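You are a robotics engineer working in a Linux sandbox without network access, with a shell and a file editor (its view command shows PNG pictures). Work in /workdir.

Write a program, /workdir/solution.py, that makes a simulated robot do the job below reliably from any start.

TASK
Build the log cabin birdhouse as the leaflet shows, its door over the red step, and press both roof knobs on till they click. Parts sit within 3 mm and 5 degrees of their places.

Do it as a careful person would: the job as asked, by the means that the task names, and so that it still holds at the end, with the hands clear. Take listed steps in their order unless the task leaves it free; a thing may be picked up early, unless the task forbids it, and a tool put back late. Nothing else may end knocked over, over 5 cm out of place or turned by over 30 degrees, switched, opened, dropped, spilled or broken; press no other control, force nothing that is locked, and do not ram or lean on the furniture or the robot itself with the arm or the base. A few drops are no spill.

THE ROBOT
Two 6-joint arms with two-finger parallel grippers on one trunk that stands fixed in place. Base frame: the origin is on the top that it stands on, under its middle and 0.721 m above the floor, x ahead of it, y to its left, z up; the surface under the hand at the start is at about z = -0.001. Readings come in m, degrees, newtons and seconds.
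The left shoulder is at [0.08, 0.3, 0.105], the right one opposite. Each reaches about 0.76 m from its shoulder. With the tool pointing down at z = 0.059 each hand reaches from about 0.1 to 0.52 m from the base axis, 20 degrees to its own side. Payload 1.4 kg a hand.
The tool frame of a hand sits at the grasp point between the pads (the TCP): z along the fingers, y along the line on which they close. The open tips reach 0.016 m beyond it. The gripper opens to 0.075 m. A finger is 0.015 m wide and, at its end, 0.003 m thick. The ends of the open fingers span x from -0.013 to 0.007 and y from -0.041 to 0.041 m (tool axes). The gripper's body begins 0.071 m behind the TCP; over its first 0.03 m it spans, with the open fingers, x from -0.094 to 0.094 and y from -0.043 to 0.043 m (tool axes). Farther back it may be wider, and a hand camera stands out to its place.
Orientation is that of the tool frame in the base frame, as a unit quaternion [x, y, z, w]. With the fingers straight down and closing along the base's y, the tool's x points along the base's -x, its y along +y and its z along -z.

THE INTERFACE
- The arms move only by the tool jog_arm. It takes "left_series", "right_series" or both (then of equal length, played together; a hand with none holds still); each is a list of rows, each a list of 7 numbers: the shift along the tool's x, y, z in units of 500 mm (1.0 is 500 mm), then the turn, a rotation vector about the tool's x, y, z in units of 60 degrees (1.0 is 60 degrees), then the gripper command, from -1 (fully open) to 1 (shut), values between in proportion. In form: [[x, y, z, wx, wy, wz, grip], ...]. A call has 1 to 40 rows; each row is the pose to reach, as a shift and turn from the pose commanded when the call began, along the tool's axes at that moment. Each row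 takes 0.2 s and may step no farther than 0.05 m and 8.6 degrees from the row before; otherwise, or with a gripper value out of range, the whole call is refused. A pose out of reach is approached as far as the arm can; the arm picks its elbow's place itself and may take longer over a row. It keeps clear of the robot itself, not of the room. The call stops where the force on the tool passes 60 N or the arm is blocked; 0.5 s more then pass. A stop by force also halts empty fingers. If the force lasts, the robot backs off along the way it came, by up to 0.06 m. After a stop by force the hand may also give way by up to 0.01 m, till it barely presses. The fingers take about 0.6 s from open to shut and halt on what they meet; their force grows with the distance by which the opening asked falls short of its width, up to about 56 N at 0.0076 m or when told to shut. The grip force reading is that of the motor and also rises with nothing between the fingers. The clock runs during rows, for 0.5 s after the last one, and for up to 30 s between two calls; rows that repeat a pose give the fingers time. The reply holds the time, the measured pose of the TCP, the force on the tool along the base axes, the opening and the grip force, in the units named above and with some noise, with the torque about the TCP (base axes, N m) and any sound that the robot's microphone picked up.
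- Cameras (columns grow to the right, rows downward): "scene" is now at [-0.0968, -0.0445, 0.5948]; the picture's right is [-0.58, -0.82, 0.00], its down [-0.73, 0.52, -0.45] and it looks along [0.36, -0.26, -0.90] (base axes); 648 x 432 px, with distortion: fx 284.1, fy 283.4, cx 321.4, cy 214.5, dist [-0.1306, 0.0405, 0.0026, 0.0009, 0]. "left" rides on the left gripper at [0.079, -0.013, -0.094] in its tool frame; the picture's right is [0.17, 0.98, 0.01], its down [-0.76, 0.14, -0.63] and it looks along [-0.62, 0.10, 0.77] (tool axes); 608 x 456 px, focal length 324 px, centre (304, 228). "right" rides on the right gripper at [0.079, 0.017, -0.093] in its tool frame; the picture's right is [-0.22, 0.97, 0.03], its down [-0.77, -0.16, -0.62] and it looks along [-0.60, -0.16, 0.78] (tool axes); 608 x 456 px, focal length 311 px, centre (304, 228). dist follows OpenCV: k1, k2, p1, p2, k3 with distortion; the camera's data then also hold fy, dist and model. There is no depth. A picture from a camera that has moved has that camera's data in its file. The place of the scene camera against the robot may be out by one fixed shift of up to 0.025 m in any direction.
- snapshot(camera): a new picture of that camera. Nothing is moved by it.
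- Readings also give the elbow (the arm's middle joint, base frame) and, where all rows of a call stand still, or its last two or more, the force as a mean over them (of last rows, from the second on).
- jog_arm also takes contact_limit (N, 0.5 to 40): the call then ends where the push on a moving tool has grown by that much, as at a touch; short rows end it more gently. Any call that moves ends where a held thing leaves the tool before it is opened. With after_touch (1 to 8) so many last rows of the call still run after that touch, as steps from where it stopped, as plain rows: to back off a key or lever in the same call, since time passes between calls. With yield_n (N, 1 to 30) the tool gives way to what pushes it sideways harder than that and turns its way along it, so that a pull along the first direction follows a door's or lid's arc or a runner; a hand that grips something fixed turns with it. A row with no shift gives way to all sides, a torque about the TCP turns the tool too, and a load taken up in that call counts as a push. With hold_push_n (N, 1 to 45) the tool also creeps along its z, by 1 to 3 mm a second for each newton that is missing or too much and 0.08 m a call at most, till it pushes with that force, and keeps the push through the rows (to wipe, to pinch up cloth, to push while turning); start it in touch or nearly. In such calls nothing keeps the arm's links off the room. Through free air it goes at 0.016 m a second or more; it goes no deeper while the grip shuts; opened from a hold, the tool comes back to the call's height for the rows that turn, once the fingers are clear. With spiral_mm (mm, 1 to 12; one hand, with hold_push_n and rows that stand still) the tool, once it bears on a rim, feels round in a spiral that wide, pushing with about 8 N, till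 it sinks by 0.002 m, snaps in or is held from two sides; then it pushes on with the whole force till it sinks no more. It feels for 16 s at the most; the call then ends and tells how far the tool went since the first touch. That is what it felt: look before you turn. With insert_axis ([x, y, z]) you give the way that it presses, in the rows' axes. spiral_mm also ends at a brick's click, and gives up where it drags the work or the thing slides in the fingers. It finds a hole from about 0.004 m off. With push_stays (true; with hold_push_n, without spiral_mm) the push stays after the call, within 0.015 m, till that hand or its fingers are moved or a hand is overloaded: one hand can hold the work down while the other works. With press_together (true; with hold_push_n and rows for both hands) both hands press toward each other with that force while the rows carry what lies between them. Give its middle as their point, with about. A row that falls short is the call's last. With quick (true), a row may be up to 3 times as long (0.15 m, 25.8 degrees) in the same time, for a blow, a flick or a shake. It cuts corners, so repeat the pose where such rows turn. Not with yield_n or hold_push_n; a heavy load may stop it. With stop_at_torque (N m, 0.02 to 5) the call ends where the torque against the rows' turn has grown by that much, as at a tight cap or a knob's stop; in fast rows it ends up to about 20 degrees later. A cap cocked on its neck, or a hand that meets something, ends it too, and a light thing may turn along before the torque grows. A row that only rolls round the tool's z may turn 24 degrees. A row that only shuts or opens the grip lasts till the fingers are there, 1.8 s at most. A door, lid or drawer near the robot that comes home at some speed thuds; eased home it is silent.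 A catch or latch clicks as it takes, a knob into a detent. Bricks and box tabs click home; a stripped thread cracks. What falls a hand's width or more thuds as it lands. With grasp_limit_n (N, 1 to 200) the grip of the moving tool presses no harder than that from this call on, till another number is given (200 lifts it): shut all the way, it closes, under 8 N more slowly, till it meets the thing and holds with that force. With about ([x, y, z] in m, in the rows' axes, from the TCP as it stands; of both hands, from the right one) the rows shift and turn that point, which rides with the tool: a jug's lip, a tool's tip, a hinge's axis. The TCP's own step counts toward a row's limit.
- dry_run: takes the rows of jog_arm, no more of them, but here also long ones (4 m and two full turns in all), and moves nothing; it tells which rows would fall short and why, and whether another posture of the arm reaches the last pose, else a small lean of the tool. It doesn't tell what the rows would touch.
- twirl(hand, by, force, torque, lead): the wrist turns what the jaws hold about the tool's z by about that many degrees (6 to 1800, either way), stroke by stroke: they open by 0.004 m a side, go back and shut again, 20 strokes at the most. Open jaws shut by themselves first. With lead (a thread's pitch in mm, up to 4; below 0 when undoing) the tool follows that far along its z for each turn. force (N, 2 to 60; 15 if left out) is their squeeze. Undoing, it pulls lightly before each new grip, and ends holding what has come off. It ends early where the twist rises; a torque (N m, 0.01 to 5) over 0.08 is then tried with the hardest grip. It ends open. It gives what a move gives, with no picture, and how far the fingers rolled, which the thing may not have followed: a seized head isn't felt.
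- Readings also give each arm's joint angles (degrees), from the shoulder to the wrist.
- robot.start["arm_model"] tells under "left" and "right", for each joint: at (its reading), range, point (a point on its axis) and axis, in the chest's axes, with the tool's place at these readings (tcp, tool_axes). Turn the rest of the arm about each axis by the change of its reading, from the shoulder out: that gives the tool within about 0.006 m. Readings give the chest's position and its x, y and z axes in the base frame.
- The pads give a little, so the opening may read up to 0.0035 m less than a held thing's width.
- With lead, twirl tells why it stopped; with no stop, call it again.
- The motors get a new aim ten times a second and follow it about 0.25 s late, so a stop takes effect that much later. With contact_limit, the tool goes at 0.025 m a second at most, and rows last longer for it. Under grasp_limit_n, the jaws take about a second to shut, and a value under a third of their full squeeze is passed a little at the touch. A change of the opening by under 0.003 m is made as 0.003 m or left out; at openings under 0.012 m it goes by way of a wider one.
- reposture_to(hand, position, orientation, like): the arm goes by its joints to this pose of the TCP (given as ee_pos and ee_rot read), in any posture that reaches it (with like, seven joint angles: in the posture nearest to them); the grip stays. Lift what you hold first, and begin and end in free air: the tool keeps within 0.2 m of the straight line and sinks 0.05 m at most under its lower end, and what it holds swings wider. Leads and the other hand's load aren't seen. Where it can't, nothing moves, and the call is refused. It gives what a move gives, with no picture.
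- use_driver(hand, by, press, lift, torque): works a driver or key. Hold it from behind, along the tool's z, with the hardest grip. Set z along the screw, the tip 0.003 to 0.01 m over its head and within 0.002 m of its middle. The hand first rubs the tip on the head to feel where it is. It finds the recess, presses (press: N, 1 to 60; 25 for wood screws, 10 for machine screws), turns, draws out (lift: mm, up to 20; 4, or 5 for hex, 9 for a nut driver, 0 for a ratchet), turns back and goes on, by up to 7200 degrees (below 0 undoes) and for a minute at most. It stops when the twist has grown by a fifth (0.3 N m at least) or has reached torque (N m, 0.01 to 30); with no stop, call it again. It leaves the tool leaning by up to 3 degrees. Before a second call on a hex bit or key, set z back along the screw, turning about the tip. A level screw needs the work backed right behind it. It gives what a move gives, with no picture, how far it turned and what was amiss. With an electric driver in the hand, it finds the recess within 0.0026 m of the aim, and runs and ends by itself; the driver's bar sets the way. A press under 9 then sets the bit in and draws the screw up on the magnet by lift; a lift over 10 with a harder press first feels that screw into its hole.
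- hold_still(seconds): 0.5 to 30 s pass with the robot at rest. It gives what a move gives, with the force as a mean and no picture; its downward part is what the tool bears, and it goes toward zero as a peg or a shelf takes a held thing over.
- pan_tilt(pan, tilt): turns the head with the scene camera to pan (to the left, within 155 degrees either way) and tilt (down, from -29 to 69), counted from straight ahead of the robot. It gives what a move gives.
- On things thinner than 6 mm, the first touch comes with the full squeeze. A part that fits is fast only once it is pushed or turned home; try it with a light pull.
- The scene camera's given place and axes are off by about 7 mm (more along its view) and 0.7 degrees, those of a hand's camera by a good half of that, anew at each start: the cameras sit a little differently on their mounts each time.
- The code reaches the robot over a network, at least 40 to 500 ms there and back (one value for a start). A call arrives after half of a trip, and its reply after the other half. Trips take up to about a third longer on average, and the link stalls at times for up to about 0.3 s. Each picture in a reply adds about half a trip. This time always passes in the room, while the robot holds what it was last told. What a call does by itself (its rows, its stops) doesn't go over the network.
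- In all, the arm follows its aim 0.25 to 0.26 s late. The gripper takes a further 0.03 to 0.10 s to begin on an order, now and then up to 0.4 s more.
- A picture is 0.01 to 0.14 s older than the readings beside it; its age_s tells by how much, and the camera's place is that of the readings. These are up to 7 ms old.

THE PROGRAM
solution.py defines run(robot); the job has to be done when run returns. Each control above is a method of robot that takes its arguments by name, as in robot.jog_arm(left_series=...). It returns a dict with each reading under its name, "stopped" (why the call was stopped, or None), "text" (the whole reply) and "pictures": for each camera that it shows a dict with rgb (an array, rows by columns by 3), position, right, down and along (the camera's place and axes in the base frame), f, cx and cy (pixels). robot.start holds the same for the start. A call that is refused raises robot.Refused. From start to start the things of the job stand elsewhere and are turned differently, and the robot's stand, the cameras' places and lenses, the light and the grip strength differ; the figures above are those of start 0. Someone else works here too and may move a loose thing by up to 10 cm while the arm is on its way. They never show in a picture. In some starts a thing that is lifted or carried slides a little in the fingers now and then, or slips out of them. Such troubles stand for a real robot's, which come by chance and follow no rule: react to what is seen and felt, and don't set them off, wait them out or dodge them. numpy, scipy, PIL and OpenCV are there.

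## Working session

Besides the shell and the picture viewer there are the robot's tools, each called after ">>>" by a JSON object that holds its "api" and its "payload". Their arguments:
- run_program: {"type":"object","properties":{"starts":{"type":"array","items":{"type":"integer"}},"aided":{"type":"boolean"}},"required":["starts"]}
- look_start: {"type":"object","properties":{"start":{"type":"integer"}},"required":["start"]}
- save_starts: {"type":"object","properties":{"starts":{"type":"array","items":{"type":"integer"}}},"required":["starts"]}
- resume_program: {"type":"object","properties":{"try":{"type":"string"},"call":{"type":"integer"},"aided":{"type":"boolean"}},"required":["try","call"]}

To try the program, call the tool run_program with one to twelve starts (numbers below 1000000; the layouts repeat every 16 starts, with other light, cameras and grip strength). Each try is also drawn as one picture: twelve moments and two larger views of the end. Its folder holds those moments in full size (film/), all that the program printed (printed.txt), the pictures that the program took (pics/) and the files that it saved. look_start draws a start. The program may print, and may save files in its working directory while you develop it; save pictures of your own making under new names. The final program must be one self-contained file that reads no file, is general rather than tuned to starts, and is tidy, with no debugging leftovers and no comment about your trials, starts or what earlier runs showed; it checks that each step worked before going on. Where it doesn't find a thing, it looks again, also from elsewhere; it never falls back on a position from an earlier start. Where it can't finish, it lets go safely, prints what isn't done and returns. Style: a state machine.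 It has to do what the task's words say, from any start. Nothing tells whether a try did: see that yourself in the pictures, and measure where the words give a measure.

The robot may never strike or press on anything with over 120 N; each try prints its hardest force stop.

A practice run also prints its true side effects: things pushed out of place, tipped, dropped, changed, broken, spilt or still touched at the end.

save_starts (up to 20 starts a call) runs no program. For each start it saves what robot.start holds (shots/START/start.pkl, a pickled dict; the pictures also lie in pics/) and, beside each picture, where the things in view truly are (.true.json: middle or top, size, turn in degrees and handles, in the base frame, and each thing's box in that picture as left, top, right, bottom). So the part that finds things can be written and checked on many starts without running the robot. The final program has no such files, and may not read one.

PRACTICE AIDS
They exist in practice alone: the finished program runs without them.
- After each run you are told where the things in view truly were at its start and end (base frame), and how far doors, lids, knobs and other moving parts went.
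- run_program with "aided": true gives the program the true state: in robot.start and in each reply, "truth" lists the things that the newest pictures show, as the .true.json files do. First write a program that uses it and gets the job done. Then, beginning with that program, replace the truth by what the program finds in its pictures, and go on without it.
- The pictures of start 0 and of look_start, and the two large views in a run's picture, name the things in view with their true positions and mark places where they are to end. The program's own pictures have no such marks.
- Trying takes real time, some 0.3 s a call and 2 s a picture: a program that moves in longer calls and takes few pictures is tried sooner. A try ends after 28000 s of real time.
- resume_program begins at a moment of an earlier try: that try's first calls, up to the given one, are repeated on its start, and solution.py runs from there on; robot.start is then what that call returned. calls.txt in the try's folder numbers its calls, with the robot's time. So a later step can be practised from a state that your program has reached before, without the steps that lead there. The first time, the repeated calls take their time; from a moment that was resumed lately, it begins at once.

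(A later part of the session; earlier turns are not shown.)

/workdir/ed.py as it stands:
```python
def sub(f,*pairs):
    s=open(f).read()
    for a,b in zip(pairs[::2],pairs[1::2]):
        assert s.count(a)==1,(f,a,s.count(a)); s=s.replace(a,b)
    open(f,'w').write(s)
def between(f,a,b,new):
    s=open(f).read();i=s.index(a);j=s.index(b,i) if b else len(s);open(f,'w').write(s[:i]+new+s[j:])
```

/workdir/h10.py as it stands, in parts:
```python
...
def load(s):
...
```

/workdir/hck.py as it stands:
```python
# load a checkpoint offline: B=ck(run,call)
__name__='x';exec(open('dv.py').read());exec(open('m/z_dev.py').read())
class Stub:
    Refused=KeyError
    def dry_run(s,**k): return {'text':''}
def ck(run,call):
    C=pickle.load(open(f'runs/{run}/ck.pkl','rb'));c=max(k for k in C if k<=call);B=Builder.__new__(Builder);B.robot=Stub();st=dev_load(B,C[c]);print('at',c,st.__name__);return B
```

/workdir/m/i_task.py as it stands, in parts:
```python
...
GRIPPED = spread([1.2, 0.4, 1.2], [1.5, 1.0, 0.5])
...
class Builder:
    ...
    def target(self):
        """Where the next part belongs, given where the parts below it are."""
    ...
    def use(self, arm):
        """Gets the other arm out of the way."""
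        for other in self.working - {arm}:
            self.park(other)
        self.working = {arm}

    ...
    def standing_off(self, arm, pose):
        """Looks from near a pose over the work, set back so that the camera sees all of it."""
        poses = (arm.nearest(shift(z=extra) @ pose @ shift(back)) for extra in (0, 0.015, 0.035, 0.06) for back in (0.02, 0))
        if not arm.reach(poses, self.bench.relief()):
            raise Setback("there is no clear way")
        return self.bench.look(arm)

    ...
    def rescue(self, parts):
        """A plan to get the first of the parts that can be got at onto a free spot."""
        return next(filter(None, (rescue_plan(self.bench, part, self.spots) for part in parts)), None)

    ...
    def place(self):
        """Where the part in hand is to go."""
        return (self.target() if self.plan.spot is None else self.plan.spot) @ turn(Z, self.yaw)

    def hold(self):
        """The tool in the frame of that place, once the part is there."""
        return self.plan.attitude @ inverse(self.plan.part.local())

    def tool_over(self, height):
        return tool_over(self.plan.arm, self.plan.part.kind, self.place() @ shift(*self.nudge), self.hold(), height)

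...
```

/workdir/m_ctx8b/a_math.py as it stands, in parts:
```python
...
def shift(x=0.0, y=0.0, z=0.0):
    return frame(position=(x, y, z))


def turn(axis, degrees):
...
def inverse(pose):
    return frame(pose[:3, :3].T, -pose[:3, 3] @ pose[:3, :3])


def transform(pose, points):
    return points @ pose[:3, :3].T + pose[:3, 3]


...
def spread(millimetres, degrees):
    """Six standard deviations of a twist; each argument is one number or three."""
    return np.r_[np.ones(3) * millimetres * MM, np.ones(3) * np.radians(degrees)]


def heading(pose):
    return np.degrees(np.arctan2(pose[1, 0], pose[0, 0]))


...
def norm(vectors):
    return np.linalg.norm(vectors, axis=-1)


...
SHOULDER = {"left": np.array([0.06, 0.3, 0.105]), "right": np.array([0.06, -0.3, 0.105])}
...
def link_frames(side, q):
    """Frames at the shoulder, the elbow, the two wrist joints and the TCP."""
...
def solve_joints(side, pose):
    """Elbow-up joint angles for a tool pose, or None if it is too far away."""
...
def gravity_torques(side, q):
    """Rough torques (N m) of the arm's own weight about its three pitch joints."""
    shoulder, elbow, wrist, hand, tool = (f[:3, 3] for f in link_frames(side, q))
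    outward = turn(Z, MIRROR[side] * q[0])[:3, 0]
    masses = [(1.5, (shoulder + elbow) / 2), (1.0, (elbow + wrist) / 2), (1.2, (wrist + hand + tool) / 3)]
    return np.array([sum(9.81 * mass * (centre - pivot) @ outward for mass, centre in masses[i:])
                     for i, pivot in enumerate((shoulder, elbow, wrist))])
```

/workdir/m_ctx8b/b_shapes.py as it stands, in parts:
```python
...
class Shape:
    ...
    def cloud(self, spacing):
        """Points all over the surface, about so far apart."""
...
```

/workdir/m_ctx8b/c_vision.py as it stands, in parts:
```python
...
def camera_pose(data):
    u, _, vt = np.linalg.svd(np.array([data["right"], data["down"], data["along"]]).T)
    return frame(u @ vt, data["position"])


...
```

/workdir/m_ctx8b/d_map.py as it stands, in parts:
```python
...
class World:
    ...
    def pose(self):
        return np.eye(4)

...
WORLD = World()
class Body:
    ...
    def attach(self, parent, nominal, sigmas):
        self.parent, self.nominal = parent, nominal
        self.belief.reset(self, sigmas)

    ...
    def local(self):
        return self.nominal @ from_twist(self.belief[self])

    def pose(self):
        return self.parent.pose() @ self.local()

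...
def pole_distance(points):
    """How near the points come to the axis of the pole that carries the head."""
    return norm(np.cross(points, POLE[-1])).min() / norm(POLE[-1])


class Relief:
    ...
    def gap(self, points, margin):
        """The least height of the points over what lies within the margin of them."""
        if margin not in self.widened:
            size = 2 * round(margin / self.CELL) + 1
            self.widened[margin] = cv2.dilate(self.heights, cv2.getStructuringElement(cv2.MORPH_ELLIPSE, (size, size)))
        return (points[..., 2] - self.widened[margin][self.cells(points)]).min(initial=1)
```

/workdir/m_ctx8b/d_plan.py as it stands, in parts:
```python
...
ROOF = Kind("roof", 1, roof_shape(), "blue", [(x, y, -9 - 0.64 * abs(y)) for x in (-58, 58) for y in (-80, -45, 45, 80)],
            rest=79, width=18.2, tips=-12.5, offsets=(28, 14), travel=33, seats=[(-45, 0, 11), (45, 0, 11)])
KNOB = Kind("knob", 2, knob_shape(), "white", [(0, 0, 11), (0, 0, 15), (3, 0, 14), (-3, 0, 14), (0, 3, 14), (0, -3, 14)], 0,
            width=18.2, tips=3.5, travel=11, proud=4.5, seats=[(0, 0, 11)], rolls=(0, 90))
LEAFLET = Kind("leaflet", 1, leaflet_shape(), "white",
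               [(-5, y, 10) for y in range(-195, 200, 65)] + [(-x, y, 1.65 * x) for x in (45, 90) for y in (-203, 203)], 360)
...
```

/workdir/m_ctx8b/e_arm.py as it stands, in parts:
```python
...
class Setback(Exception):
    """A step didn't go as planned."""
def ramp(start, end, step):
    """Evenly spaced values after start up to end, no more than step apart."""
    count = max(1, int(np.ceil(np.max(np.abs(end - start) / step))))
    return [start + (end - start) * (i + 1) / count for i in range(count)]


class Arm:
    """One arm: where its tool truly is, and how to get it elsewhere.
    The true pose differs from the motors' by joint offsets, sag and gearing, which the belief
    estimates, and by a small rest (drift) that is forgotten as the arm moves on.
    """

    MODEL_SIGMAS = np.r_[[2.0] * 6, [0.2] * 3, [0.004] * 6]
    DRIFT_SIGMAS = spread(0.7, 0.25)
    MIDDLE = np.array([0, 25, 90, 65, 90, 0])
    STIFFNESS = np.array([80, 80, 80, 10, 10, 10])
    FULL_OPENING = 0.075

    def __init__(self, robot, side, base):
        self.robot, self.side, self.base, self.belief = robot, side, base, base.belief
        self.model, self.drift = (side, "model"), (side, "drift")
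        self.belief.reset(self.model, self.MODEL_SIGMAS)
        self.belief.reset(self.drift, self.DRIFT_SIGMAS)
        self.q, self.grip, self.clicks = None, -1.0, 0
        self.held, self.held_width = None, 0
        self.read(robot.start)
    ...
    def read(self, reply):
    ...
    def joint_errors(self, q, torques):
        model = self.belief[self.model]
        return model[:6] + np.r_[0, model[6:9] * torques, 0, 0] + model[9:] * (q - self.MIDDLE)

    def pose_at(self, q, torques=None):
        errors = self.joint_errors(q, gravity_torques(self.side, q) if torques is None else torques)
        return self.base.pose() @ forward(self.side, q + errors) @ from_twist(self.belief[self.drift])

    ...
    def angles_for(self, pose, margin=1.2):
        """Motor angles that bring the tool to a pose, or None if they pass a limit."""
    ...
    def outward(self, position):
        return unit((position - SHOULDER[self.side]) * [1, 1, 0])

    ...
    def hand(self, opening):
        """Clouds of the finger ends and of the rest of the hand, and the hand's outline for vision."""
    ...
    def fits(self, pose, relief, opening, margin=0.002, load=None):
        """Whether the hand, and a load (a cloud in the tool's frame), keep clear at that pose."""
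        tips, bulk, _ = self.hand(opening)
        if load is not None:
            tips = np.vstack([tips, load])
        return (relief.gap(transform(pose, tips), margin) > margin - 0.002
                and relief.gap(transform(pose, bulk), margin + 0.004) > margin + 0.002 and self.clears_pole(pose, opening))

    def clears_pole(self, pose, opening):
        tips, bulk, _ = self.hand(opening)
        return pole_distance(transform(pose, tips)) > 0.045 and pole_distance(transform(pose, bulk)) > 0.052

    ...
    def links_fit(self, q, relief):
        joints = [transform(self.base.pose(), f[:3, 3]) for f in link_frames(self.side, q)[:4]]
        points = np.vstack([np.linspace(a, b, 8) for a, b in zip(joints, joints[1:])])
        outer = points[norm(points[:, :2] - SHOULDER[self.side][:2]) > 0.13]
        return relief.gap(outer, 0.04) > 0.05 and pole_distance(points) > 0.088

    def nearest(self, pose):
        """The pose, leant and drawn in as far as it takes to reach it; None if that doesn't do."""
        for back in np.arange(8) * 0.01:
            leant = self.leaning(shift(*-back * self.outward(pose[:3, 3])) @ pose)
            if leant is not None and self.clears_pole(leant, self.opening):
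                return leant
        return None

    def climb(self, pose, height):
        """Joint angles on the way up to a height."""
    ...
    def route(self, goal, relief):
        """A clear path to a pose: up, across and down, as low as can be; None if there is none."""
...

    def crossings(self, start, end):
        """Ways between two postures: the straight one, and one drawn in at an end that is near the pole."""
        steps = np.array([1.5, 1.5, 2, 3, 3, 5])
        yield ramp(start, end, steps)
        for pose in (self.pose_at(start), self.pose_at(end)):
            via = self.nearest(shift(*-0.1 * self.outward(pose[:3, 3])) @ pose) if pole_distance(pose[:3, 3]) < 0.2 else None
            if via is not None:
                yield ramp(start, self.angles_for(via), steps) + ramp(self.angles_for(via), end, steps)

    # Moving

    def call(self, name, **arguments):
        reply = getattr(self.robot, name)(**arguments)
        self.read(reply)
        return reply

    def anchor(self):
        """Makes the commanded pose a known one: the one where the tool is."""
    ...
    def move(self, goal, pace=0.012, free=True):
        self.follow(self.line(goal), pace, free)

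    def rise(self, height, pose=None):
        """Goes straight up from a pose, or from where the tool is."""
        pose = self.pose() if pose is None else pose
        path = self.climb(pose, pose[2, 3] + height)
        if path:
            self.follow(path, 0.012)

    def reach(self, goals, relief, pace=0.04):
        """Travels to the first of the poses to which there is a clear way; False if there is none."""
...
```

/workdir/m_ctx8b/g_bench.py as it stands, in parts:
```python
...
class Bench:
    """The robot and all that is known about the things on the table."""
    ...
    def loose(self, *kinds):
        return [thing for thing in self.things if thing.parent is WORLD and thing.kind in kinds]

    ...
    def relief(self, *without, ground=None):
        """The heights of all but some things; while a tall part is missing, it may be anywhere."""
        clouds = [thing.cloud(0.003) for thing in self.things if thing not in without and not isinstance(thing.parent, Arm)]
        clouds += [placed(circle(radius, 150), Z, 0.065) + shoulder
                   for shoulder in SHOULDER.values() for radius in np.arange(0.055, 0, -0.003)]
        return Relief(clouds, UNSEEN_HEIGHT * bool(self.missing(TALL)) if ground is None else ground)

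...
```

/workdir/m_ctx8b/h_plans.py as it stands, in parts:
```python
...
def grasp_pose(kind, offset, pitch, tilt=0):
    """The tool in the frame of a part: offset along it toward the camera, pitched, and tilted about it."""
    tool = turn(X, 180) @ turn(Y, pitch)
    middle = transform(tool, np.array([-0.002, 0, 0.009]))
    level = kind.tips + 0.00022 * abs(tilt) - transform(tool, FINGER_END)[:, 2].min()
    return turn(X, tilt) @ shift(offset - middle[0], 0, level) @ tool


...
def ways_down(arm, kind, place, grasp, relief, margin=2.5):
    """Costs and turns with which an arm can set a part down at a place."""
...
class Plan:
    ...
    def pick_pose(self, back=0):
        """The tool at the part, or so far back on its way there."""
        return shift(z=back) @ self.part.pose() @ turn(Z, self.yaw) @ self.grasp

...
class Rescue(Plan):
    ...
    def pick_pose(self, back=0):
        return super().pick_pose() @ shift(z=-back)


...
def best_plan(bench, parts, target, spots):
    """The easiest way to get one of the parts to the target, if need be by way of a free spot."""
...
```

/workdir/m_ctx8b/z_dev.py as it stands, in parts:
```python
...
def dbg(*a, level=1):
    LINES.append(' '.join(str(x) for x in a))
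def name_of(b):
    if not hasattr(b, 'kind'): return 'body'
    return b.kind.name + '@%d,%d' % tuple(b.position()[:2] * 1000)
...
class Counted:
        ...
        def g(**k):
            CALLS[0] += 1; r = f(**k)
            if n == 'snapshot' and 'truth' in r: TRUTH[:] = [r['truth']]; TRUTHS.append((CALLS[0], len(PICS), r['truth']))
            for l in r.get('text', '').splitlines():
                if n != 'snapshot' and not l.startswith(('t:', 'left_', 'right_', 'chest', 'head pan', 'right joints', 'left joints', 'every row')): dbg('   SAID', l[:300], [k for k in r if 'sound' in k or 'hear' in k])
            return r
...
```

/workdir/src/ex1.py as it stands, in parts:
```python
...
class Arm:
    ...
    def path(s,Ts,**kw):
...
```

```bash
cd /workdir && cat > t66.py <<'EOF'
exec(open('hck.py').read())
import glob,json
st=pickle.load(open('shots/0/start.pkl','rb'));print([j['range'] for j in st['arm_model']['right']['joints']] if 'joints' in st['arm_model']['right'] else st['arm_model']['right'])
for run in ['020_start79','022_start95','020_start77','022_start93','022_start90','019_start74','020_start85','022_start91']:
    B=ck(run,9999);a=B.bench.right;Q=[]
    for f in sorted(glob.glob(f'runs/{run}/pics/*right.json')):
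        d=json.load(open(f));q=solve_joints('right',camera_pose(d)@inverse(a.mount))
        if q is not None: Q.append((q[3],q[3]+a.joint_errors(q,gravity_torques('right',q))[3]))
    Q=np.array(sorted(Q));print(run,a.belief[a.model][:6],'motor',Q[-6:,0],'true',Q[-3:,1])
EOF
python t66.py | grep -v "^at"; grep -h "pushed" runs/022_start95/dbg.txt | tail -5 | cut -c1-140; grep -h "late" runs/022_start95/dbg.txt runs/022_start93/dbg.txt | awk '{print}' | cut -c1-120 | grep " [78][0-9]\.[0-9 ] .*\]$" | head -20
```

```text
{'at': [0.52, 26.31, 0.0, 73.4, 82.21, 89.63, 0.5], 'range': [[-148.0, 173.0], [-88.0, 118.0], [0.0, 0.0], [2.0, 175.0], [-88.0, 88.0], [2.0, 178.0], [-118.0, 118.0]], 'point': [[0.06, -0.3, -0.0409], [0.08, -0.2998, 0.0], [0.08, -0.2998, 0.0], [0.197, -0.2987, 0.2367], [0.4486, -0.2965, 0.2545], [0.4856, -0.2962, 0.1792], [0.4449, -0.2963, 0.1453]], 'axis': [[0.0, 0.0, 1.0], [-0.009, 1.0, 0.0], [0.0, 0.0, 0.0], [-0.009, 1.0, 0.0], [-0.009, 1.0, 0.0], [-0.9994, -0.009, 0.0336], [-0.0336, 0.0062, -0.9994]], 'slides': [False, False, False, False, False, False, False], 'tcp': [0.3965, -0.2955, 0.0158], 'tool_axes': [[-0.9994, -0.0003, 0.0336], [-0.0001, 1.0, 0.0062], [-0.0336, 0.0062, -0.9994]]}
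020_start79 [-0.3 -0.6 -0.4  6.5  0.3 -1.2] motor [86.5 86.5 86.5 86.6 86.7 86.8] true [93.2 93.4 93.5]
022_start95 [-0.5 -0.6 -0.7  6.8  0.3 -1.1] motor [86.4 86.5 86.6 86.6 86.6 86.7] true [93.4 93.4 93.6]
020_start77 [-0.7 -0.  -0.6  4.1  2.   2.5] motor [86.1 86.1 86.2 86.3 86.3 86.3] true [90.3 90.4 90.4]
022_start93 [-0.3  0.3 -0.7  4.3  2.   2.5] motor [86.  86.  86.  86.  86.  86.5] true [90.3 90.4 90.8]
022_start90 [-0.9  0.1  0.3  3.1  0.5 -4.7] motor [86.8 86.9 87.  87.  87.  87.1] true [90.1 90.1 90.3]
019_start74 [-0.9  0.5  0.4  3.4  0.5 -4.4] motor [86.8 86.8 86.9 87.2 87.3 88.1] true [90.6 90.7 91.6]
020_start85 [-1.  -0.3 -0.2  1.7 -1.2 -3.1] motor [86.2 86.4 86.5 86.8 86.8 86.8] true [88.5 88.5 88.6]
022_start91 [ 1.2 -0.1 -0.7 -3.  -3.2 -1.4] motor [86.7 86.7 86.7 86.7 86.8 86.9] true [83.6 83.7 83.8]
   pushed 14 [-0.8  1.2 -2.5] [-0.3 -0.3  9.1] q [-11.8  -5.5  93.8  79.2  89.5   1.1]
   pushed 22 [-0.4  0.5 -4.1] [-1.5  0.8 18.8] q [-11.9  -5.8  94.4  78.5  89.6   1.1]
   pushed 6 [-0.5  0.1 -1. ] [ 0.7 -1.9  4.8] q [ -8.6 -25.1 107.1  84.   89.8   1.1]
   pushed 14 [-1.5 -0.1 -2.4] [-0.8 -0.5  9.6] q [ -8.5 -25.2 107.5  83.9  89.9   1.1]
   pushed 22 [-1.9 -0.2 -4. ] [-0.1  0.2 17.7] q [ -8.6 -25.3 108.   83.7  89.9   0.9]
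   late [ 0.7  0.6 -0.9  3.3 -0.   0.8] [56.7 46.1 37.7 80.8 89.6  0.9]
   late [-0.  -0.7  1.7 -0.7  0.1 -0.2] [-70.6  55.8  41.9  68.9  77.1 -59. ]
   late [-0.1  0.6 -1.8  1.2 -0.1 -0.3] [-70.5  56.7  34.5  75.6  77.2 -58.6]
   late [-0.   0.5 -1.2  2.4 -0.1 -0.3] [21.2 60.1 30.1 82.4 87.   5.6]
   late [-0.  -0.3  0.5  2.3  0.2  0.1] [21.2 62.4 27.9 82.7 86.8  5.2]
   late [-0.1 -0.4  0.6  2.  -0.1 -0. ] [21.3 62.5 27.8 82.9 86.9  5.2]
   late [-0.   0.5 -0.5 -1.7 -0.2  0. ] [22.  47.2 54.3 76.2 87.5  6.3]
   late [-0.1 -0.3  0.3 -1.8 -0.   0.2] [-9.9 15.5 70.4 84.7 89.  -0. ]
   late [ 0.1  0.8 -1.8 -0.5  0.  -0.2] [49.4 46.8 54.  62.2 87.6 -0.6]
   late [ 0.1 -0.6  0.7  1.8  0.2 -0.1] [ 5.1 20.2 58.  84.9 87.7 -2.3]
   late [-0.1 -0.2  0.6 -1.6 -0.3  0. ] [-3.5  2.8 81.9 86.5 88.3 -4. ]
```

```bash
cd /workdir && cat > t67.py <<'EOF'
exec(open('hck.py').read())
for call in (547,558):
  B=ck('022_start95',call);b=B.bench;a=b.right;rel=b.relief()
  T=B.target();g=B.hold() if a.held else grasp_pose(ROOF,.028,3.5)
  for yaw in (0,180):
    low,high=(tool_over(a,ROOF,T@turn(Z,yaw),g,z,1) for z in (0,.041))
    q=a.angles_for(low,-8)
    print(yaw,g[:3,3]*1000,q,a.angles_for(high,-8),a.fits(low,rel,.028),a.fits(high,rel,.028),q is not None and a.links_fit(q,rel))
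    if q is not None:
        joints = [transform(a.base.pose(), f[:3, 3]) for f in link_frames(a.side, q)[:4]];print(np.array(joints)*1000)
        points = np.vstack([np.linspace(a_, b_, 8) for a_, b_ in zip(joints, joints[1:])]);outer = points[norm(points[:, :2] - SHOULDER['right'][:2]) > 0.13];print(rel.gap(outer,.04),pole_distance(points))
  print([(name_of(t),heading(t.pose())) for t in b.loose(LEAFLET)])
EOF
python t67.py
```

```text
at 547 choose
0 [29.4  0.   3.6] [-12.1 -14.3 109.9  81.9  89.2   5.9] None True True True
[[  79.  -304.   105.9]
 [  14.2 -289.8  361.4]
 [ 258.2 -342.   398.1]
 [ 261.7 -342.8  324.2]]
0.15282743583811276 0.31098282998082166
180 [29.4  0.   3.6] None None True True False
[('leaflet@-122,-297', np.float64(-14.474128719864702))]
at 558 recover
0 [30.   0.   5.1] [-11.3 -20.2 112.2  78.6  89.8   6.8] [-11.3 -17.6 100.7  87.4  89.8   6.8] True True True
[[  79.1 -303.7  105.7]
 [ -11.7 -285.3  353. ]
 [ 230.2 -333.6  406. ]
 [ 242.5 -336.2  333.1]]
0.16164843408060814 0.2979067515263468
180 [30.   0.   5.1] None None True True False
[('leaflet@-122,-297', np.float64(-14.455900255103284))]
```

```bash
cd /workdir && cat > t68.py <<'EOF'
exec(open('hck.py').read())
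def lp(a,q):
    joints = [transform(a.base.pose(), f[:3, 3]) for f in link_frames(a.side, q)[:4]]
    return pole_distance(np.vstack([np.linspace(a_, b_, 8) for a_, b_ in zip(joints, joints[1:])]))
for run,call in (('022_start94',724),('022_start94',725),('022_start88',659),('022_start88',660),('022_start88',680)):
    B=ck(run,call);b=B.bench;a=B.plan.arm;part=a.held;rel=b.relief();tips,bulk,_=a.hand(a.opening)
    pose=shift(z=.041)@B.tool_over(0);load=transform(part.local(),part.kind.shape.cloud(.005))
    goal=a.nearest(pose@shift(.02)); start,end=a.pose(),a.angles_for(goal)
    print('start',start[:3,3]*1000,a.q,'link %.1f bulk %.1f'%(lp(a,a.q)*1000,pole_distance(transform(start,bulk))*1000),'goal',goal[:3,3]*1000,end,a.route(goal,rel) is not None)
    def why(q,m):
        p=a.pose_at(q)
        return ('tips' if rel.gap(transform(p,np.vstack([tips,load])),m)<=m-.002 else '')+('bulk' if rel.gap(transform(p,bulk),m+.004)<=m+.002 else '')+('' if a.clears_pole(p,a.opening) else 'pole%.0f'%(pole_distance(transform(p,bulk))*1000))+('' if a.links_fit(q,rel) else 'links%.0f'%(lp(a,q)*1000))
    for height in (0,.1,0.16,.22,.28):
        up,down=a.climb(start,height),a.climb(goal,height)
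        if up is None or down is None: print(height,'climb',up is None,down is None);continue
        down=down[::-1]+[end]
        for across in a.crossings(([a.q]+up)[-1],down[0]):
            w=[why(q,.014) for q in across];w=[(i,x) for i,x in enumerate(w) if x];print('  ',height,len(across),len(w),w[::1+len(w)//4])
EOF
python t68.py
```

```text
at 724 recover
start [-29.8 119.8  47.8] [98.  37.3 72.6 66.3 92.5 68. ] link 99.6 bulk 70.1 goal [ 251.3 -230.5  219.8] [ 18.8 -11.5  94.2  86.7  85.7  -3.1] False
   0 53 5 [(5, 'pole48'), (7, 'pole44'), (9, 'pole48')]
   0.1 53 5 [(4, 'pole49'), (6, 'pole46'), (8, 'pole49')]
0.16 climb True False
0.22 climb True False
0.28 climb True False
at 725 recover
start [-29.6 120.4  78. ] [98.  36.8 66.5 72.8 92.6 68. ] link 104.3 bulk 66.3 goal [ 251.3 -230.5  219.8] [ 18.9 -11.5  94.2  86.7  85.6  -3.1] False
   0 53 6 [(4, 'pole50'), (6, 'pole45'), (8, 'pole47')]
   0.1 53 5 [(4, 'pole49'), (6, 'pole46'), (8, 'pole50')]
   0.16 53 8 [(0, 'pole51'), (3, 'pole44'), (6, 'pole46')]
0.22 climb True False
0.28 climb True False
at 659 recover
start [-79.7 -76.1  51.9] [134.2  29.7  94.4  79.6 101.6 -22.3] link 110.4 bulk 60.4 goal [127.8 -22.1  75.7] [ 86.2  33.   83.3  86.5 100.  -19.5] False
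   0 33 27 [(1, 'pole47'), (8, 'pole2links37'), (15, 'pole2links20'), (22, 'pole13links78')]
   0 50 33 [(5, 'bulk'), (21, 'pole51links76'), (30, 'pole1links11'), (39, 'pole1links66')]
   0 45 31 [(1, 'pole45'), (9, 'pole2links29'), (17, 'pole2links19'), (25, 'pole32links85')]
   0.1 33 27 [(0, 'pole48'), (7, 'pole4links42'), (14, 'pole2links19'), (21, 'pole7links67')]
   0.1 50 25 [(20, 'links86'), (27, 'pole10links25'), (34, 'pole3links22'), (41, 'pole20links83')]
   0.1 44 28 [(0, 'pole48'), (8, 'pole9links36'), (16, 'pole2links28'), (24, 'pole37links87')]
   0.16 33 26 [(0, 'pole52'), (7, 'pole5links45'), (14, 'pole3links23'), (21, 'pole15links68')]
   0.16 56 22 [(27, 'pole51'), (33, 'pole23links87'), (39, 'pole18links66'), (45, 'pole19links83')]
   0.16 45 22 [(1, 'pole48'), (7, 'pole15links64'), (13, 'pole15links66'), (19, 'pole41')]
   0.22 34 25 [(1, 'pole49'), (8, 'pole2links87'), (15, 'pole3links70'), (22, 'pole26')]
   0.22 73 12 [(51, 'pole51'), (55, 'pole40'), (59, 'pole35')]
   0.22 45 14 [(1, 'pole51'), (5, 'pole27'), (9, 'pole29'), (13, 'pole48')]
0.28 climb True True
at 660 recover
start [-79.3 -76.   81.3] [134.2  27.6  90.5  85.5 101.6 -22.4] link 105.5 bulk 54.7 goal [127.8 -22.1  75.7] [ 86.2  33.   83.2  86.5 100.  -19.5] False
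   0 32 27 [(0, 'pole47'), (7, 'pole2links40'), (14, 'pole1links19'), (21, 'pole12links78')]
   0 50 26 [(19, 'links87'), (26, 'pole8links30'), (33, 'pole2links14'), (40, 'pole11links76')]
   0 45 32 [(0, 'pole47'), (9, 'pole2links25'), (18, 'pole2links31'), (27, 'pole43')]
   0.1 33 27 [(0, 'pole47'), (7, 'pole4links42'), (14, 'pole2links19'), (21, 'pole7links67')]
   0.1 50 25 [(20, 'links86'), (27, 'pole10links25'), (34, 'pole3links22'), (41, 'pole20links83')]
   0.1 44 28 [(0, 'pole48'), (8, 'pole9links36'), (16, 'pole2links28'), (24, 'pole37links87')]
   0.16 33 26 [(0, 'pole52'), (7, 'pole5links45'), (14, 'pole3links23'), (21, 'pole15links68')]
   0.16 56 22 [(27, 'pole51'), (33, 'pole23links87'), (39, 'pole18links66'), (45, 'pole20links83')]
   0.16 45 22 [(1, 'pole48'), (7, 'pole15links64'), (13, 'pole15links66'), (19, 'pole41')]
   0.22 34 25 [(1, 'pole49'), (8, 'pole2links86'), (15, 'pole3links70'), (22, 'pole27')]
   0.22 73 12 [(51, 'pole51'), (55, 'pole40'), (59, 'pole35')]
   0.22 45 14 [(1, 'pole51'), (5, 'pole27'), (9, 'pole29'), (13, 'pole48')]
0.28 climb True True
at 680 recover
start [-77.  -78.8  53.5] [136.6  19.3 105.2  70.3 102.2 -36.1] link 121.8 bulk 59.4 goal [119.7 -24.4  74.5] [78.4 31.9 82.7 85.6 89.   0.3] False
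   0 39 28 [(2, 'pole46'), (10, 'pole1links31'), (18, 'pole1links37'), (26, 'pole25')]
   0 57 33 [(0, 'bulk'), (24, 'pole49links68'), (33, 'pole3links9'), (42, 'pole3links72')]
   0 54 31 [(2, 'pole45'), (10, 'pole8links34'), (18, 'pole1links23'), (26, 'pole13links81')]
   0.1 39 29 [(0, 'pole49'), (8, 'pole2links42'), (16, 'pole2links22'), (24, 'pole17links84')]
   0.1 57 25 [(23, 'links80'), (30, 'pole4links28'), (37, 'pole2links38'), (44, 'pole25')]
   0.1 54 31 [(0, 'pole49'), (8, 'pole15links41'), (16, 'pole2links25'), (24, 'pole17links78')]
   0.16 40 28 [(0, 'pole48'), (8, 'pole10links45'), (16, 'pole2links29'), (24, 'pole22links86')]
   0.16 63 22 [(29, 'pole49'), (35, 'pole24links86'), (41, 'pole21links76'), (47, 'pole20')]
   0.16 55 28 [(0, 'pole49'), (8, 'pole22links62'), (16, 'pole15links67'), (24, 'pole39')]
   0.22 42 26 [(2, 'pole52'), (9, 'pole9links87'), (16, 'pole4links74'), (23, 'pole14')]
   0.22 79 11 [(53, 'pole50'), (56, 'pole43'), (59, 'pole37'), (62, 'pole46')]
   0.22 58 16 [(3, 'pole52'), (8, 'pole26'), (13, 'pole29'), (18, 'pole49')]
   0.28 44 23 [(4, 'pole51'), (10, 'pole22'), (16, 'pole30'), (22, 'pole30')]
   0.28 60 6 [(6, 'pole50'), (8, 'pole48'), (10, 'pole49')]
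```

```bash
cd /workdir && python - <<'EOF'
from ed import *
between('m/e_arm.py','    def crossings(','    # Moving','''    def crossings(self, start, end):
        """Ways between two postures: the straight one, then those that go round the pole."""
        for first, second in itertools.product([start, *self.detours(start)], [end, *self.detours(end)]):
            legs = [(a, b) for a, b in ((start, first), (first, second), (second, end)) if a is not b]
            yield [q for a, b in legs for q in ramp(a, b, self.PATH_STEPS)]

    def detours(self, q):
        """For a posture near the pole: others that are drawn in, or moved away from the pole."""
        pose = self.pose_at(q)
        if pole_distance(pose[:3, 3]) > 0.2:
            return []
        inward = -self.outward(pose[:3, 3])
        aside = np.cross(inward, [0, 0, 1])
        poses = [self.nearest(shift(*move) @ pose) for move in (0.1 * inward, 0.15 * inward, 0.07 * aside, -0.07 * aside, -0.05 * inward)]
        return [self.angles_for(pose) for pose in poses if pose is not None]

''')
sub('m/e_arm.py','''    FULL_OPENING = 0.075
''','''    PATH_STEPS = np.array([1.5, 1.5, 2, 3, 3, 5])
    FULL_OPENING = 0.075
''')
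EOF
python build.py >/dev/null; cat > t69.py <<'EOF'
import sys;run=sys.argv[1];call=int(sys.argv[2])
exec(open('hck.py').read())
if len(sys.argv)>3:
    def crossings(self, start, end):
        steps = np.array([1.5, 1.5, 2, 3, 3, 5])
        yield ramp(start, end, steps)
        for pose in (self.pose_at(start), self.pose_at(end)):
            via = self.nearest(shift(*-0.1 * self.outward(pose[:3, 3])) @ pose) if pole_distance(pose[:3, 3]) < 0.2 else None
            if via is not None:
                yield ramp(start, self.angles_for(via), steps) + ramp(self.angles_for(via), end, steps)
    Arm.crossings=crossings
def follow(self,path,*a,**k): self.q=path[-1];self.torques=gravity_torques(self.side,self.q)
Arm.follow=follow;Arm.permits=lambda s,p:True;Bench.look=lambda s,a:None
import io,contextlib
rng=np.random.default_rng(call);res=[]
for i in range(26):
    with contextlib.redirect_stdout(io.StringIO()): B=ck(run,call)
    B.nudge=np.zeros(3);b=B.bench;k=b.loose(KNOB)[0];r=rng.uniform(.1,.17);t=i/26*6.283;p=np.array([r*np.cos(t),r*np.sin(t),.001])
    k.attach(WORLD,shift(*p),spread(1,1));t0=time.time();log=''
    try:
      for leg in range(3):
        st='plan';pl=B.plan=best_plan(b,[k],B.target(),B.spots) or B.rescue([k])
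        if pl is None: raise Setback('none')
        a=pl.arm;log+=' %s%.1f'%(a.side[0],pl.cost);st='use';B.use(a);a.opening=pl.opening;st='approach';B.standing_off(a,pl.pick_pose(KNOB.standoff))
        st='grasp'
        if not a.reach([a.nearest(pl.pick_pose(pl.depth+.009))],b.relief(k)): raise Setback('')
        a.move(pl.pick_pose());a.opening=.018;k.attach(a,inverse(pl.grasp),GRIPPED);a.held=k;a.rise(.03)
        st='carry';B.yaw=0;B.yaw=min(ways_down(a,KNOB,B.place(),B.hold(),b.relief(),1))[1];B.standing_off(a,shift(z=.041)@B.tool_over(0))
        if pl.spot is None: break
        k.attach(WORLD,B.place(),spread(1,1));a.held=None
      res.append(time.time()-t0)
    except Setback as e: print(p[:2]*1000,log,'FAIL',st,e,'%.0fs'%(time.time()-t0))
print(run,len(res),'ok; times',np.round(sorted(res)[-4:]))
EOF
export OMP_NUM_THREADS=1 OPENBLAS_NUM_THREADS=1; (python t69.py 022_start94 711 old; python t69.py 022_start88 644 old) > v/a.txt 2>&1 & (python t69.py 022_start94 711; python t69.py 022_start88 644) > v/b.txt 2>&1; wait; cat v/a.txt; echo NEW; cat v/b.txt
```

```text
Traceback (most recent call last):
  File "/workdir/t69.py", line 17, in <module>
    with contextlib.redirect_stdout(io.StringIO()): B=ck(run,call)
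                                                      ~~^^^^^^^^^^
  File "<string>", line 7, in ck
FileNotFoundError: [Errno 2] No such file or directory: 'runs/<function run at 0x7f7c495e98a0>/ck.pkl'
Traceback (most recent call last):
  File "/workdir/t69.py", line 17, in <module>
    with contextlib.redirect_stdout(io.StringIO()): B=ck(run,call)
                                                      ~~^^^^^^^^^^
  File "<string>", line 7, in ck
FileNotFoundError: [Errno 2] No such file or directory: 'runs/<function run at 0x7f27ce1e98a0>/ck.pkl'
NEW
Traceback (most recent call last):
  File "/workdir/t69.py", line 17, in <module>
    with contextlib.redirect_stdout(io.StringIO()): B=ck(run,call)
                                                      ~~^^^^^^^^^^
  File "<string>", line 7, in ck
FileNotFoundError: [Errno 2] No such file or directory: 'runs/<function run at 0x7fad3a1718a0>/ck.pkl'
Traceback (most recent call last):
  File "/workdir/t69.py", line 17, in <module>
    with contextlib.redirect_stdout(io.StringIO()): B=ck(run,call)
                                                      ~~^^^^^^^^^^
  File "<string>", line 7, in ck
FileNotFoundError: [Errno 2] No such file or directory: 'runs/<function run at 0x7fd42f3718a0>/ck.pkl'
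```

```bash
cd /workdir && sed -i 's/import sys;run=/import sys;RUN=/;s/ck(run,call)/ck(RUN,call)/;s/^print(run,/print(RUN,/' t69.py; export OMP_NUM_THREADS=1 OPENBLAS_NUM_THREADS=1; (python t69.py 022_start94 711 old; python t69.py 022_start88 644 old) > v/a.txt 2>&1 & (python t69.py 022_start94 711; python t69.py 022_start88 644) > v/b.txt 2>&1; wait; cat v/a.txt; echo NEW; cat v/b.txt
```

```text
[-16.7 137.4]  r1.0 FAIL carry there is no clear way 1s
[-76.3  67.6]  l5.5 FAIL carry there is no clear way 6s
[-132.7   32.7]  l4.9 FAIL approach there is no clear way 5s
[-137.5    0. ]  r4.7 FAIL approach there is no clear way 9s
[-119.7  -29.5]  r5.7 FAIL approach there is no clear way 7s
[-114.6 -101.5]  l4.7 FAIL approach there is no clear way 6s
[ -90.7 -131.3]  FAIL plan none 5s
022_start94 19 ok; times [1. 2. 3. 7.]
[-40.8 107.6]  r4.0 FAIL carry there is no clear way 2s
[-85.9  76.1]  l5.4 FAIL carry there is no clear way 6s
[-157.3    0. ]  l4.4 FAIL approach there is no clear way 2s
[-108.5  -26.7]  r5.9 FAIL approach there is no clear way 10s
022_start88 22 ok; times [2. 3. 7. 8.]
NEW
[-76.3  67.6]  l5.5 FAIL carry there is no clear way 9s
[-132.7   32.7]  l4.9 FAIL approach there is no clear way 9s
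[-137.5    0. ]  r4.7 FAIL approach there is no clear way 12s
[-119.7  -29.5]  r5.7 FAIL approach there is no clear way 8s
[-114.6 -101.5]  l4.7 FAIL approach there is no clear way 8s
[ -90.7 -131.3]  FAIL plan none 5s
022_start94 20 ok; times [1. 2. 3. 8.]
[-157.3    0. ]  l4.4 FAIL approach there is no clear way 2s
022_start88 25 ok; times [3. 7. 7. 7.]
```

```bash
cd /workdir && python - <<'EOF'
import glob,re,numpy as np
P={}
for d in sorted(glob.glob('runs/0[12]*_start*/dbg.txt')):
    s=int(d.split('start')[1].split('/')[0])
    m=re.findall(r'plan \w+ knob@(-?\d+),(-?\d+)',open(d).read())
    if m: P[s]=sorted(set((int(x)//10,int(y)//10) for x,y in m))
print(len(P));print([(s,p) for s,v in P.items() for p in v if np.hypot(*p)<19])
EOF
grep "^== \|   plan\|SETBACK\|forget\|FOUND\|SEEN\|PLACED\|plumb\|TRUTH\|WALL\|ERRORS\|surprise" runs/022_start98/dbg.txt | awk '/choose roof/{f=1} f' | cut -c1-150 | head -48
```

```text
49
[(0, (1, 8)), (37, (9, 12)), (40, (-8, -8)), (44, (8, 5)), (52, (9, -16)), (54, (1, 13)), (55, (11, 10)), (56, (-8, -8)), (56, (12, -1)), (57, (14, -1)), (59, (13, 11)), (61, (18, -5)), (62, (-3, 12)), (64, (1, 8)), (68, (9, -16)), (69, (9, 12)), (71, (11, 10)), (72, (-8, -8)), (72, (12, -1)), (73, (14, -1)), (74, (7, 2)), (75, (13, 11)), (76, (8, 5)), (77, (18, -5)), (78, (-3, 12)), (80, (1, 8)), (84, (9, -16)), (85, (9, 11)), (86, (1, 13)), (87, (11, 10)), (88, (-8, -8)), (88, (12, -1)), (89, (14, -1)), (90, (7, 1)), (92, (8, 5)), (93, (18, -4)), (94, (-3, 12)), (96, (1, 8))]
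== choose roof t=896 call 631
   plan right roof@48,-624 0.76 0 [31.1  0.   3.8] 7 Plan tool 8 att 0 False
== approach roof t=896 call 631
== grasp roof t=905 call 635
== carry roof t=914 call 642
== seat roof t=921 call 645
   SEEN [-0.2  0.   0.6 -0.2 -0.3 -0.1]
== release roof t=936 call 657
   plumb [-0.5  3.6  0.7 -0.3  1.9  0.7]
== check roof t=944 call 663
   PLACED [-0.3 -3.8 -0.7 -0.3 -2.5 -1.1] vs nominal [-0.1 -0.2 -0.9  0.1  0.2 -0.1]
   PLACED [-0.4 -3.5 -0.5 -0.4 -2.2 -1.1] vs nominal [-0.3  0.1 -0.8 -0.2  0.4 -0.1]
   PLACED [ 0.4 -3.5 -1.   0.4 -2.6 -1.1] vs nominal [ 0.6 -0.2 -1.1 -0.1  0.1 -0.4]
!! SETBACK the roof isn't seated
== recover roof t=955 call 673
== choose roof t=957 call 674
   plan right roof@337,-255 0.78 0 [31.1  0.   3.8] 7 Rescue tool 7 att 0 [  48.  -623.9   83.3]
== approach roof t=957 call 674
== grasp roof t=962 call 678
== carry roof t=970 call 685
== set_down roof t=976 call 688
== find_fallen roof t=986 call 693
   forget roof@47,-623
   FOUND roof@46,-626 0.61 z 5.1 lean 1
== choose roof t=989 call 697
   plan right roof@46,-626 0.96 0 [31.1  0.   3.8] 7 Plan tool 8 att 0 False
== approach roof t=989 call 697
== grasp roof t=994 call 701
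== carry roof t=1002 call 708
== seat roof t=1009 call 711
   SEEN [-1.3  0.4  0.7 -1.3  0.4  0.3]
== release roof t=1024 call 722
   plumb [-1.5  4.   0.7 -1.4  2.4  0.7]
== check roof t=1030 call 727
   PLACED [-0.6 -3.5 -0.6 -0.6 -2.2 -1.1] vs nominal [-0.4  0.1 -0.9  0.1  0.3 -0.1]
   PLACED [-0.3 -3.5 -0.8 -0.3 -2.2 -1.4] vs nominal [-0.2  0.  -1.1 -0.2  0.4 -0.1]
   PLACED [-0.2 -3.5 -0.8 -0.2 -2.5 -1.2] vs nominal [-0.  -0.1 -1.  -0.1  0.2 -0.3]
!! SETBACK the roof isn't seated
== recover roof t=1041 call 737
== choose roof t=1044 call 738
   plan right roof@338,-255 0.78 0 [31.1  0.   3.8] 7 Rescue tool 7 att 0 [  48.  -623.9   83.3]
== approach roof t=1044 call 738
== grasp roof t=1048 call 742
== carry roof t=1056 call 749
== set_down roof t=1063 call 752
== find_fallen roof t=1071 call 757
   forget roof@47,-623
   FOUND roof@47,-625 0.61 z 5.2 lean 1
```

```bash
cd /workdir && cat > t70.py <<'EOF'
import sys,re,glob,numpy as np
np.set_printoptions(precision=1,suppress=True,linewidth=220)
for d in sorted(sum([glob.glob('runs/'+r) for r in sys.argv[2:]],[])):
    L=open(d+'/dbg.txt').read().splitlines();W=[];T=[];P=[]
    for i,l in enumerate(L):
        if l.startswith('== inspect'): break
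        if l.startswith('   plumb'): p=np.array(l.split('[')[1].strip(']').split(),float).reshape(-1,3).mean(0)
        if l.startswith('   WALL'):
            w=eval(l[8:])[-1];t=eval(L[i+1][9:]);n=re.findall(r'== check (.*) t=','\n'.join(L[max(0,i-60):i]))[-1]
            W.append(w);T.append(t[n][:2] if n in t else [np.nan]*2);P.append(np.hypot(*p[:2]))
    W,T=np.array(W),np.array(T)
    if sys.argv[1]=='v': print(d);print('Wx',W[:,0]);print('Tx',T[:,0]);print('Wy',W[:,1]);print('Ty',T[:,1]);print('pl',np.array(P))
    E=[l for l in L if 'ERRORS' in l];F=[l for l in L if l.startswith('FINAL')]
    if E and F:
        e=np.array(eval(E[0][10:].split('] [')[0]+']'));f=np.array([v[:2] for v in eval(F[0][6:]).values()]);w=[np.array(eval(l[8:])).mean(0) for l in L[i:] if l.startswith('   WALL')]
        print(d[-11:],'est max',e.max(),'true max %.1f'%np.hypot(*f.T).max(),'true mean',f.mean(0),'est top by view',*w)
EOF
python t70.py v 022_start9[58]; python t70.py s '022*' '020*'
```

```text
runs/022_start95
Wx [-0.4 -0.1 -0.3  0.3 -0.6 -0.9  0.3 -0.3 -0.8  0.4 -0.4 -0.2 -0.8 -0.4 -0.5 -0.6 -0.1]
Tx [-0.2 -0.2  0.2  0.9 -0.7 -0.6  0.4  0.2 -0.7  1.6  0.4 -0.   0.   0.4 -0.3  nan  nan]
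Wy [ 0.   0.3 -0.  -0.1 -0.4 -0.5  0.8 -0.1 -0.7 -0.5  0.2  0.7  0.9  0.   1.1  1.4  0.5]
Ty [ 0.8  1.4  0.7 -0.1 -1.4 -0.8 -0.3 -1.4 -1.4 -1.2 -0.3 -0.4 -0.1 -0.6 -0.5  nan  nan]
pl [0.7 0.6 1.4 0.9 0.7 1.3 1.  0.6 0.8 0.1 0.6 0.5 0.2 0.8 2.4 2.1 1.1]
022_start95 est max 7.3 true max 1.6 true mean [-0.1 -0.6] est top by view [-0.3 -0.5  0. ] [-0.6 -0.1 -0. ] [-0.6 -0.3 -0.1]
runs/022_start98
Wx [ 0.3  0.1  0.   0.6  0.2  0.7  0.7  0.4  1.1  0.3  1.1  0.4 -1.2 -2.2 -1.9 -2.4 -1.2]
Tx [ 0.3  0.5  0.4  1.3  0.6  1.5  0.7  0.3  1.4  1.4  1.5  0.1 -1.7  2.3  0.8  nan  nan]
Wy [-0.3  0.4 -0.8 -0.5  0.5  0.   0.8  0.3  0.9  0.2 -0.4 -0.6 -0.4 -0.4  0.3  1.1  1.8]
Ty [-1.3  0.4 -0.9 -1.1  0.7  0.3  1.1 -1.  -0.4 -0.7  0.  -2.  -1.  -0.8 -1.   nan  nan]
pl [0.5 0.9 0.7 0.7 1.4 0.8 1.6 2.  2.2 1.4 1.8 2.9 0.9 3.2 3.4 2.9 2.3]
022_start98 est max 3.2 true max 2.4 true mean [ 0.8 -0.6] est top by view [-1.5  1.6  0. ] [-2.1  1.6  0. ] [-1.9  1.1 -0.1]
020_start76 est max 1.3 true max 1.7 true mean [-0.3  0.5] est top by view [ 0.8 -0.2  0. ] [0.5 0.1 0. ] [0.3 0.1 0. ]
020_start77 est max 2.2 true max 2.7 true mean [-1.1  0. ] est top by view [-0.8 -1.4  0. ] [-1.2 -1.   0. ] [-1.4 -0.9  0. ]
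020_start78 est max 1.4 true max 1.7 true mean [-0.2 -0.1] est top by view [ 0.7 -0.3  0. ] [0.7 0.3 0.1] [0.7 0.2 0. ]
020_start79 est max 2.0 true max 1.7 true mean [-0.5  0.4] est top by view [-0.8  0.6 -0. ] [-0.8  1.1 -0.1] [-0.8  1.  -0.1]
020_start80 est max 1.3 true max 1.9 true mean [ 0.4 -0.7] est top by view [ 0.6 -0.7  0. ] [ 0.6 -0.7  0. ] [ 0.5 -0.6 -0. ]
020_start81 est max 1.6 true max 2.4 true mean [-1.   0.4] est top by view [0.2 0.7 0.1] [0.2 0.5 0. ] [0.1 0.4 0. ]
020_start82 est max 1.5 true max 1.7 true mean [ 0.1 -0.7] est top by view [-1.  -0.1  0. ] [-1.3  0.  -0. ] [-1.1 -0.1 -0. ]
020_start83 est max 1.7 true max 1.7 true mean [-0.7  0.4] est top by view [-0.3  0.  -0. ] [-0.7  0.5 -0. ] [-0.6  0.7 -0. ]
020_start84 est max 2.2 true max 1.0 true mean [-0.2  0.2] est top by view [-1.3 -0.7  0.1] [-1.8  0.   0.1] [-1.4  0.1  0.1]
020_start85 est max 2.1 true max 2.4 true mean [-0.7  0.5] est top by view [-0.5  0.8  0. ] [-0.6  0.6 -0. ] [-0.5  0.5 -0.1]
020_start86 est max 2.2 true max 1.8 true mean [-0.5 -0.1] est top by view [-1.6 -0.8  0. ] [-1.5 -0.9  0. ] [-1.4 -0.4 -0. ]
020_start87 est max 2.7 true max 2.0 true mean [-0.9 -0.2] est top by view [-0.9 -0.6 -0. ] [-1.1 -0.6  0. ] [-1.  -0.3  0. ]
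022_start88 est max 1.3 true max 2.0 true mean [0.9 0. ] est top by view [-0.4 -0.4  0. ] [-0.  -0.6 -0. ] [ 0.1 -0.6 -0. ]
022_start89 est max 1.3 true max 2.2 true mean [ 0.9 -0.7] est top by view [0.5 0.4 0.1] [0.2 0.3 0.1] [0.5 0.2 0. ]
022_start90 est max 1.0 true max 1.9 true mean [-0.7 -0.8] est top by view [-0.6  0.1 -0. ] [-0.6  0.2 -0.1] [-0.6  0.2 -0.1]
022_start92 est max 1.3 true max 1.6 true mean [-0.4 -0.3] est top by view [-0.2  0.   0.1] [0.1 0.1 0.1] [-0.5 -0.   0.1]
022_start93 est max 3.2 true max 1.9 true mean [ 0.7 -0.2] est top by view [-1.4 -1.3  0. ] [-0.9 -1.   0. ] [-1.2 -1.1  0. ]
022_start95 est max 7.3 true max 1.6 true mean [-0.1 -0.6] est top by view [-0.3 -0.5  0. ] [-0.6 -0.1 -0. ] [-0.6 -0.3 -0.1]
022_start96 est max 1.8 true max 1.5 true mean [0.1 0.3] est top by view [-0.3  0.7  0. ] [-0.4  0.9 -0. ] [-0.4  0.7  0. ]
022_start97 est max 2.3 true max 1.5 true mean [0.5 0.5] est top by view [ 1.2 -0.4 -0. ] [ 1.7 -0.3 -0. ] [ 1.7 -0.3 -0. ]
022_start98 est max 3.2 true max 2.4 true mean [ 0.8 -0.6] est top by view [-1.5  1.6  0. ] [-2.1  1.6  0. ] [-1.9  1.1 -0.1]
022_start99 est max 1.4 true max 1.2 true mean [ 0.2 -0.1] est top by view [-0.1 -0.4  0.1] [-0.2 -0.6  0. ] [-0.3 -0.5  0.1]
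```

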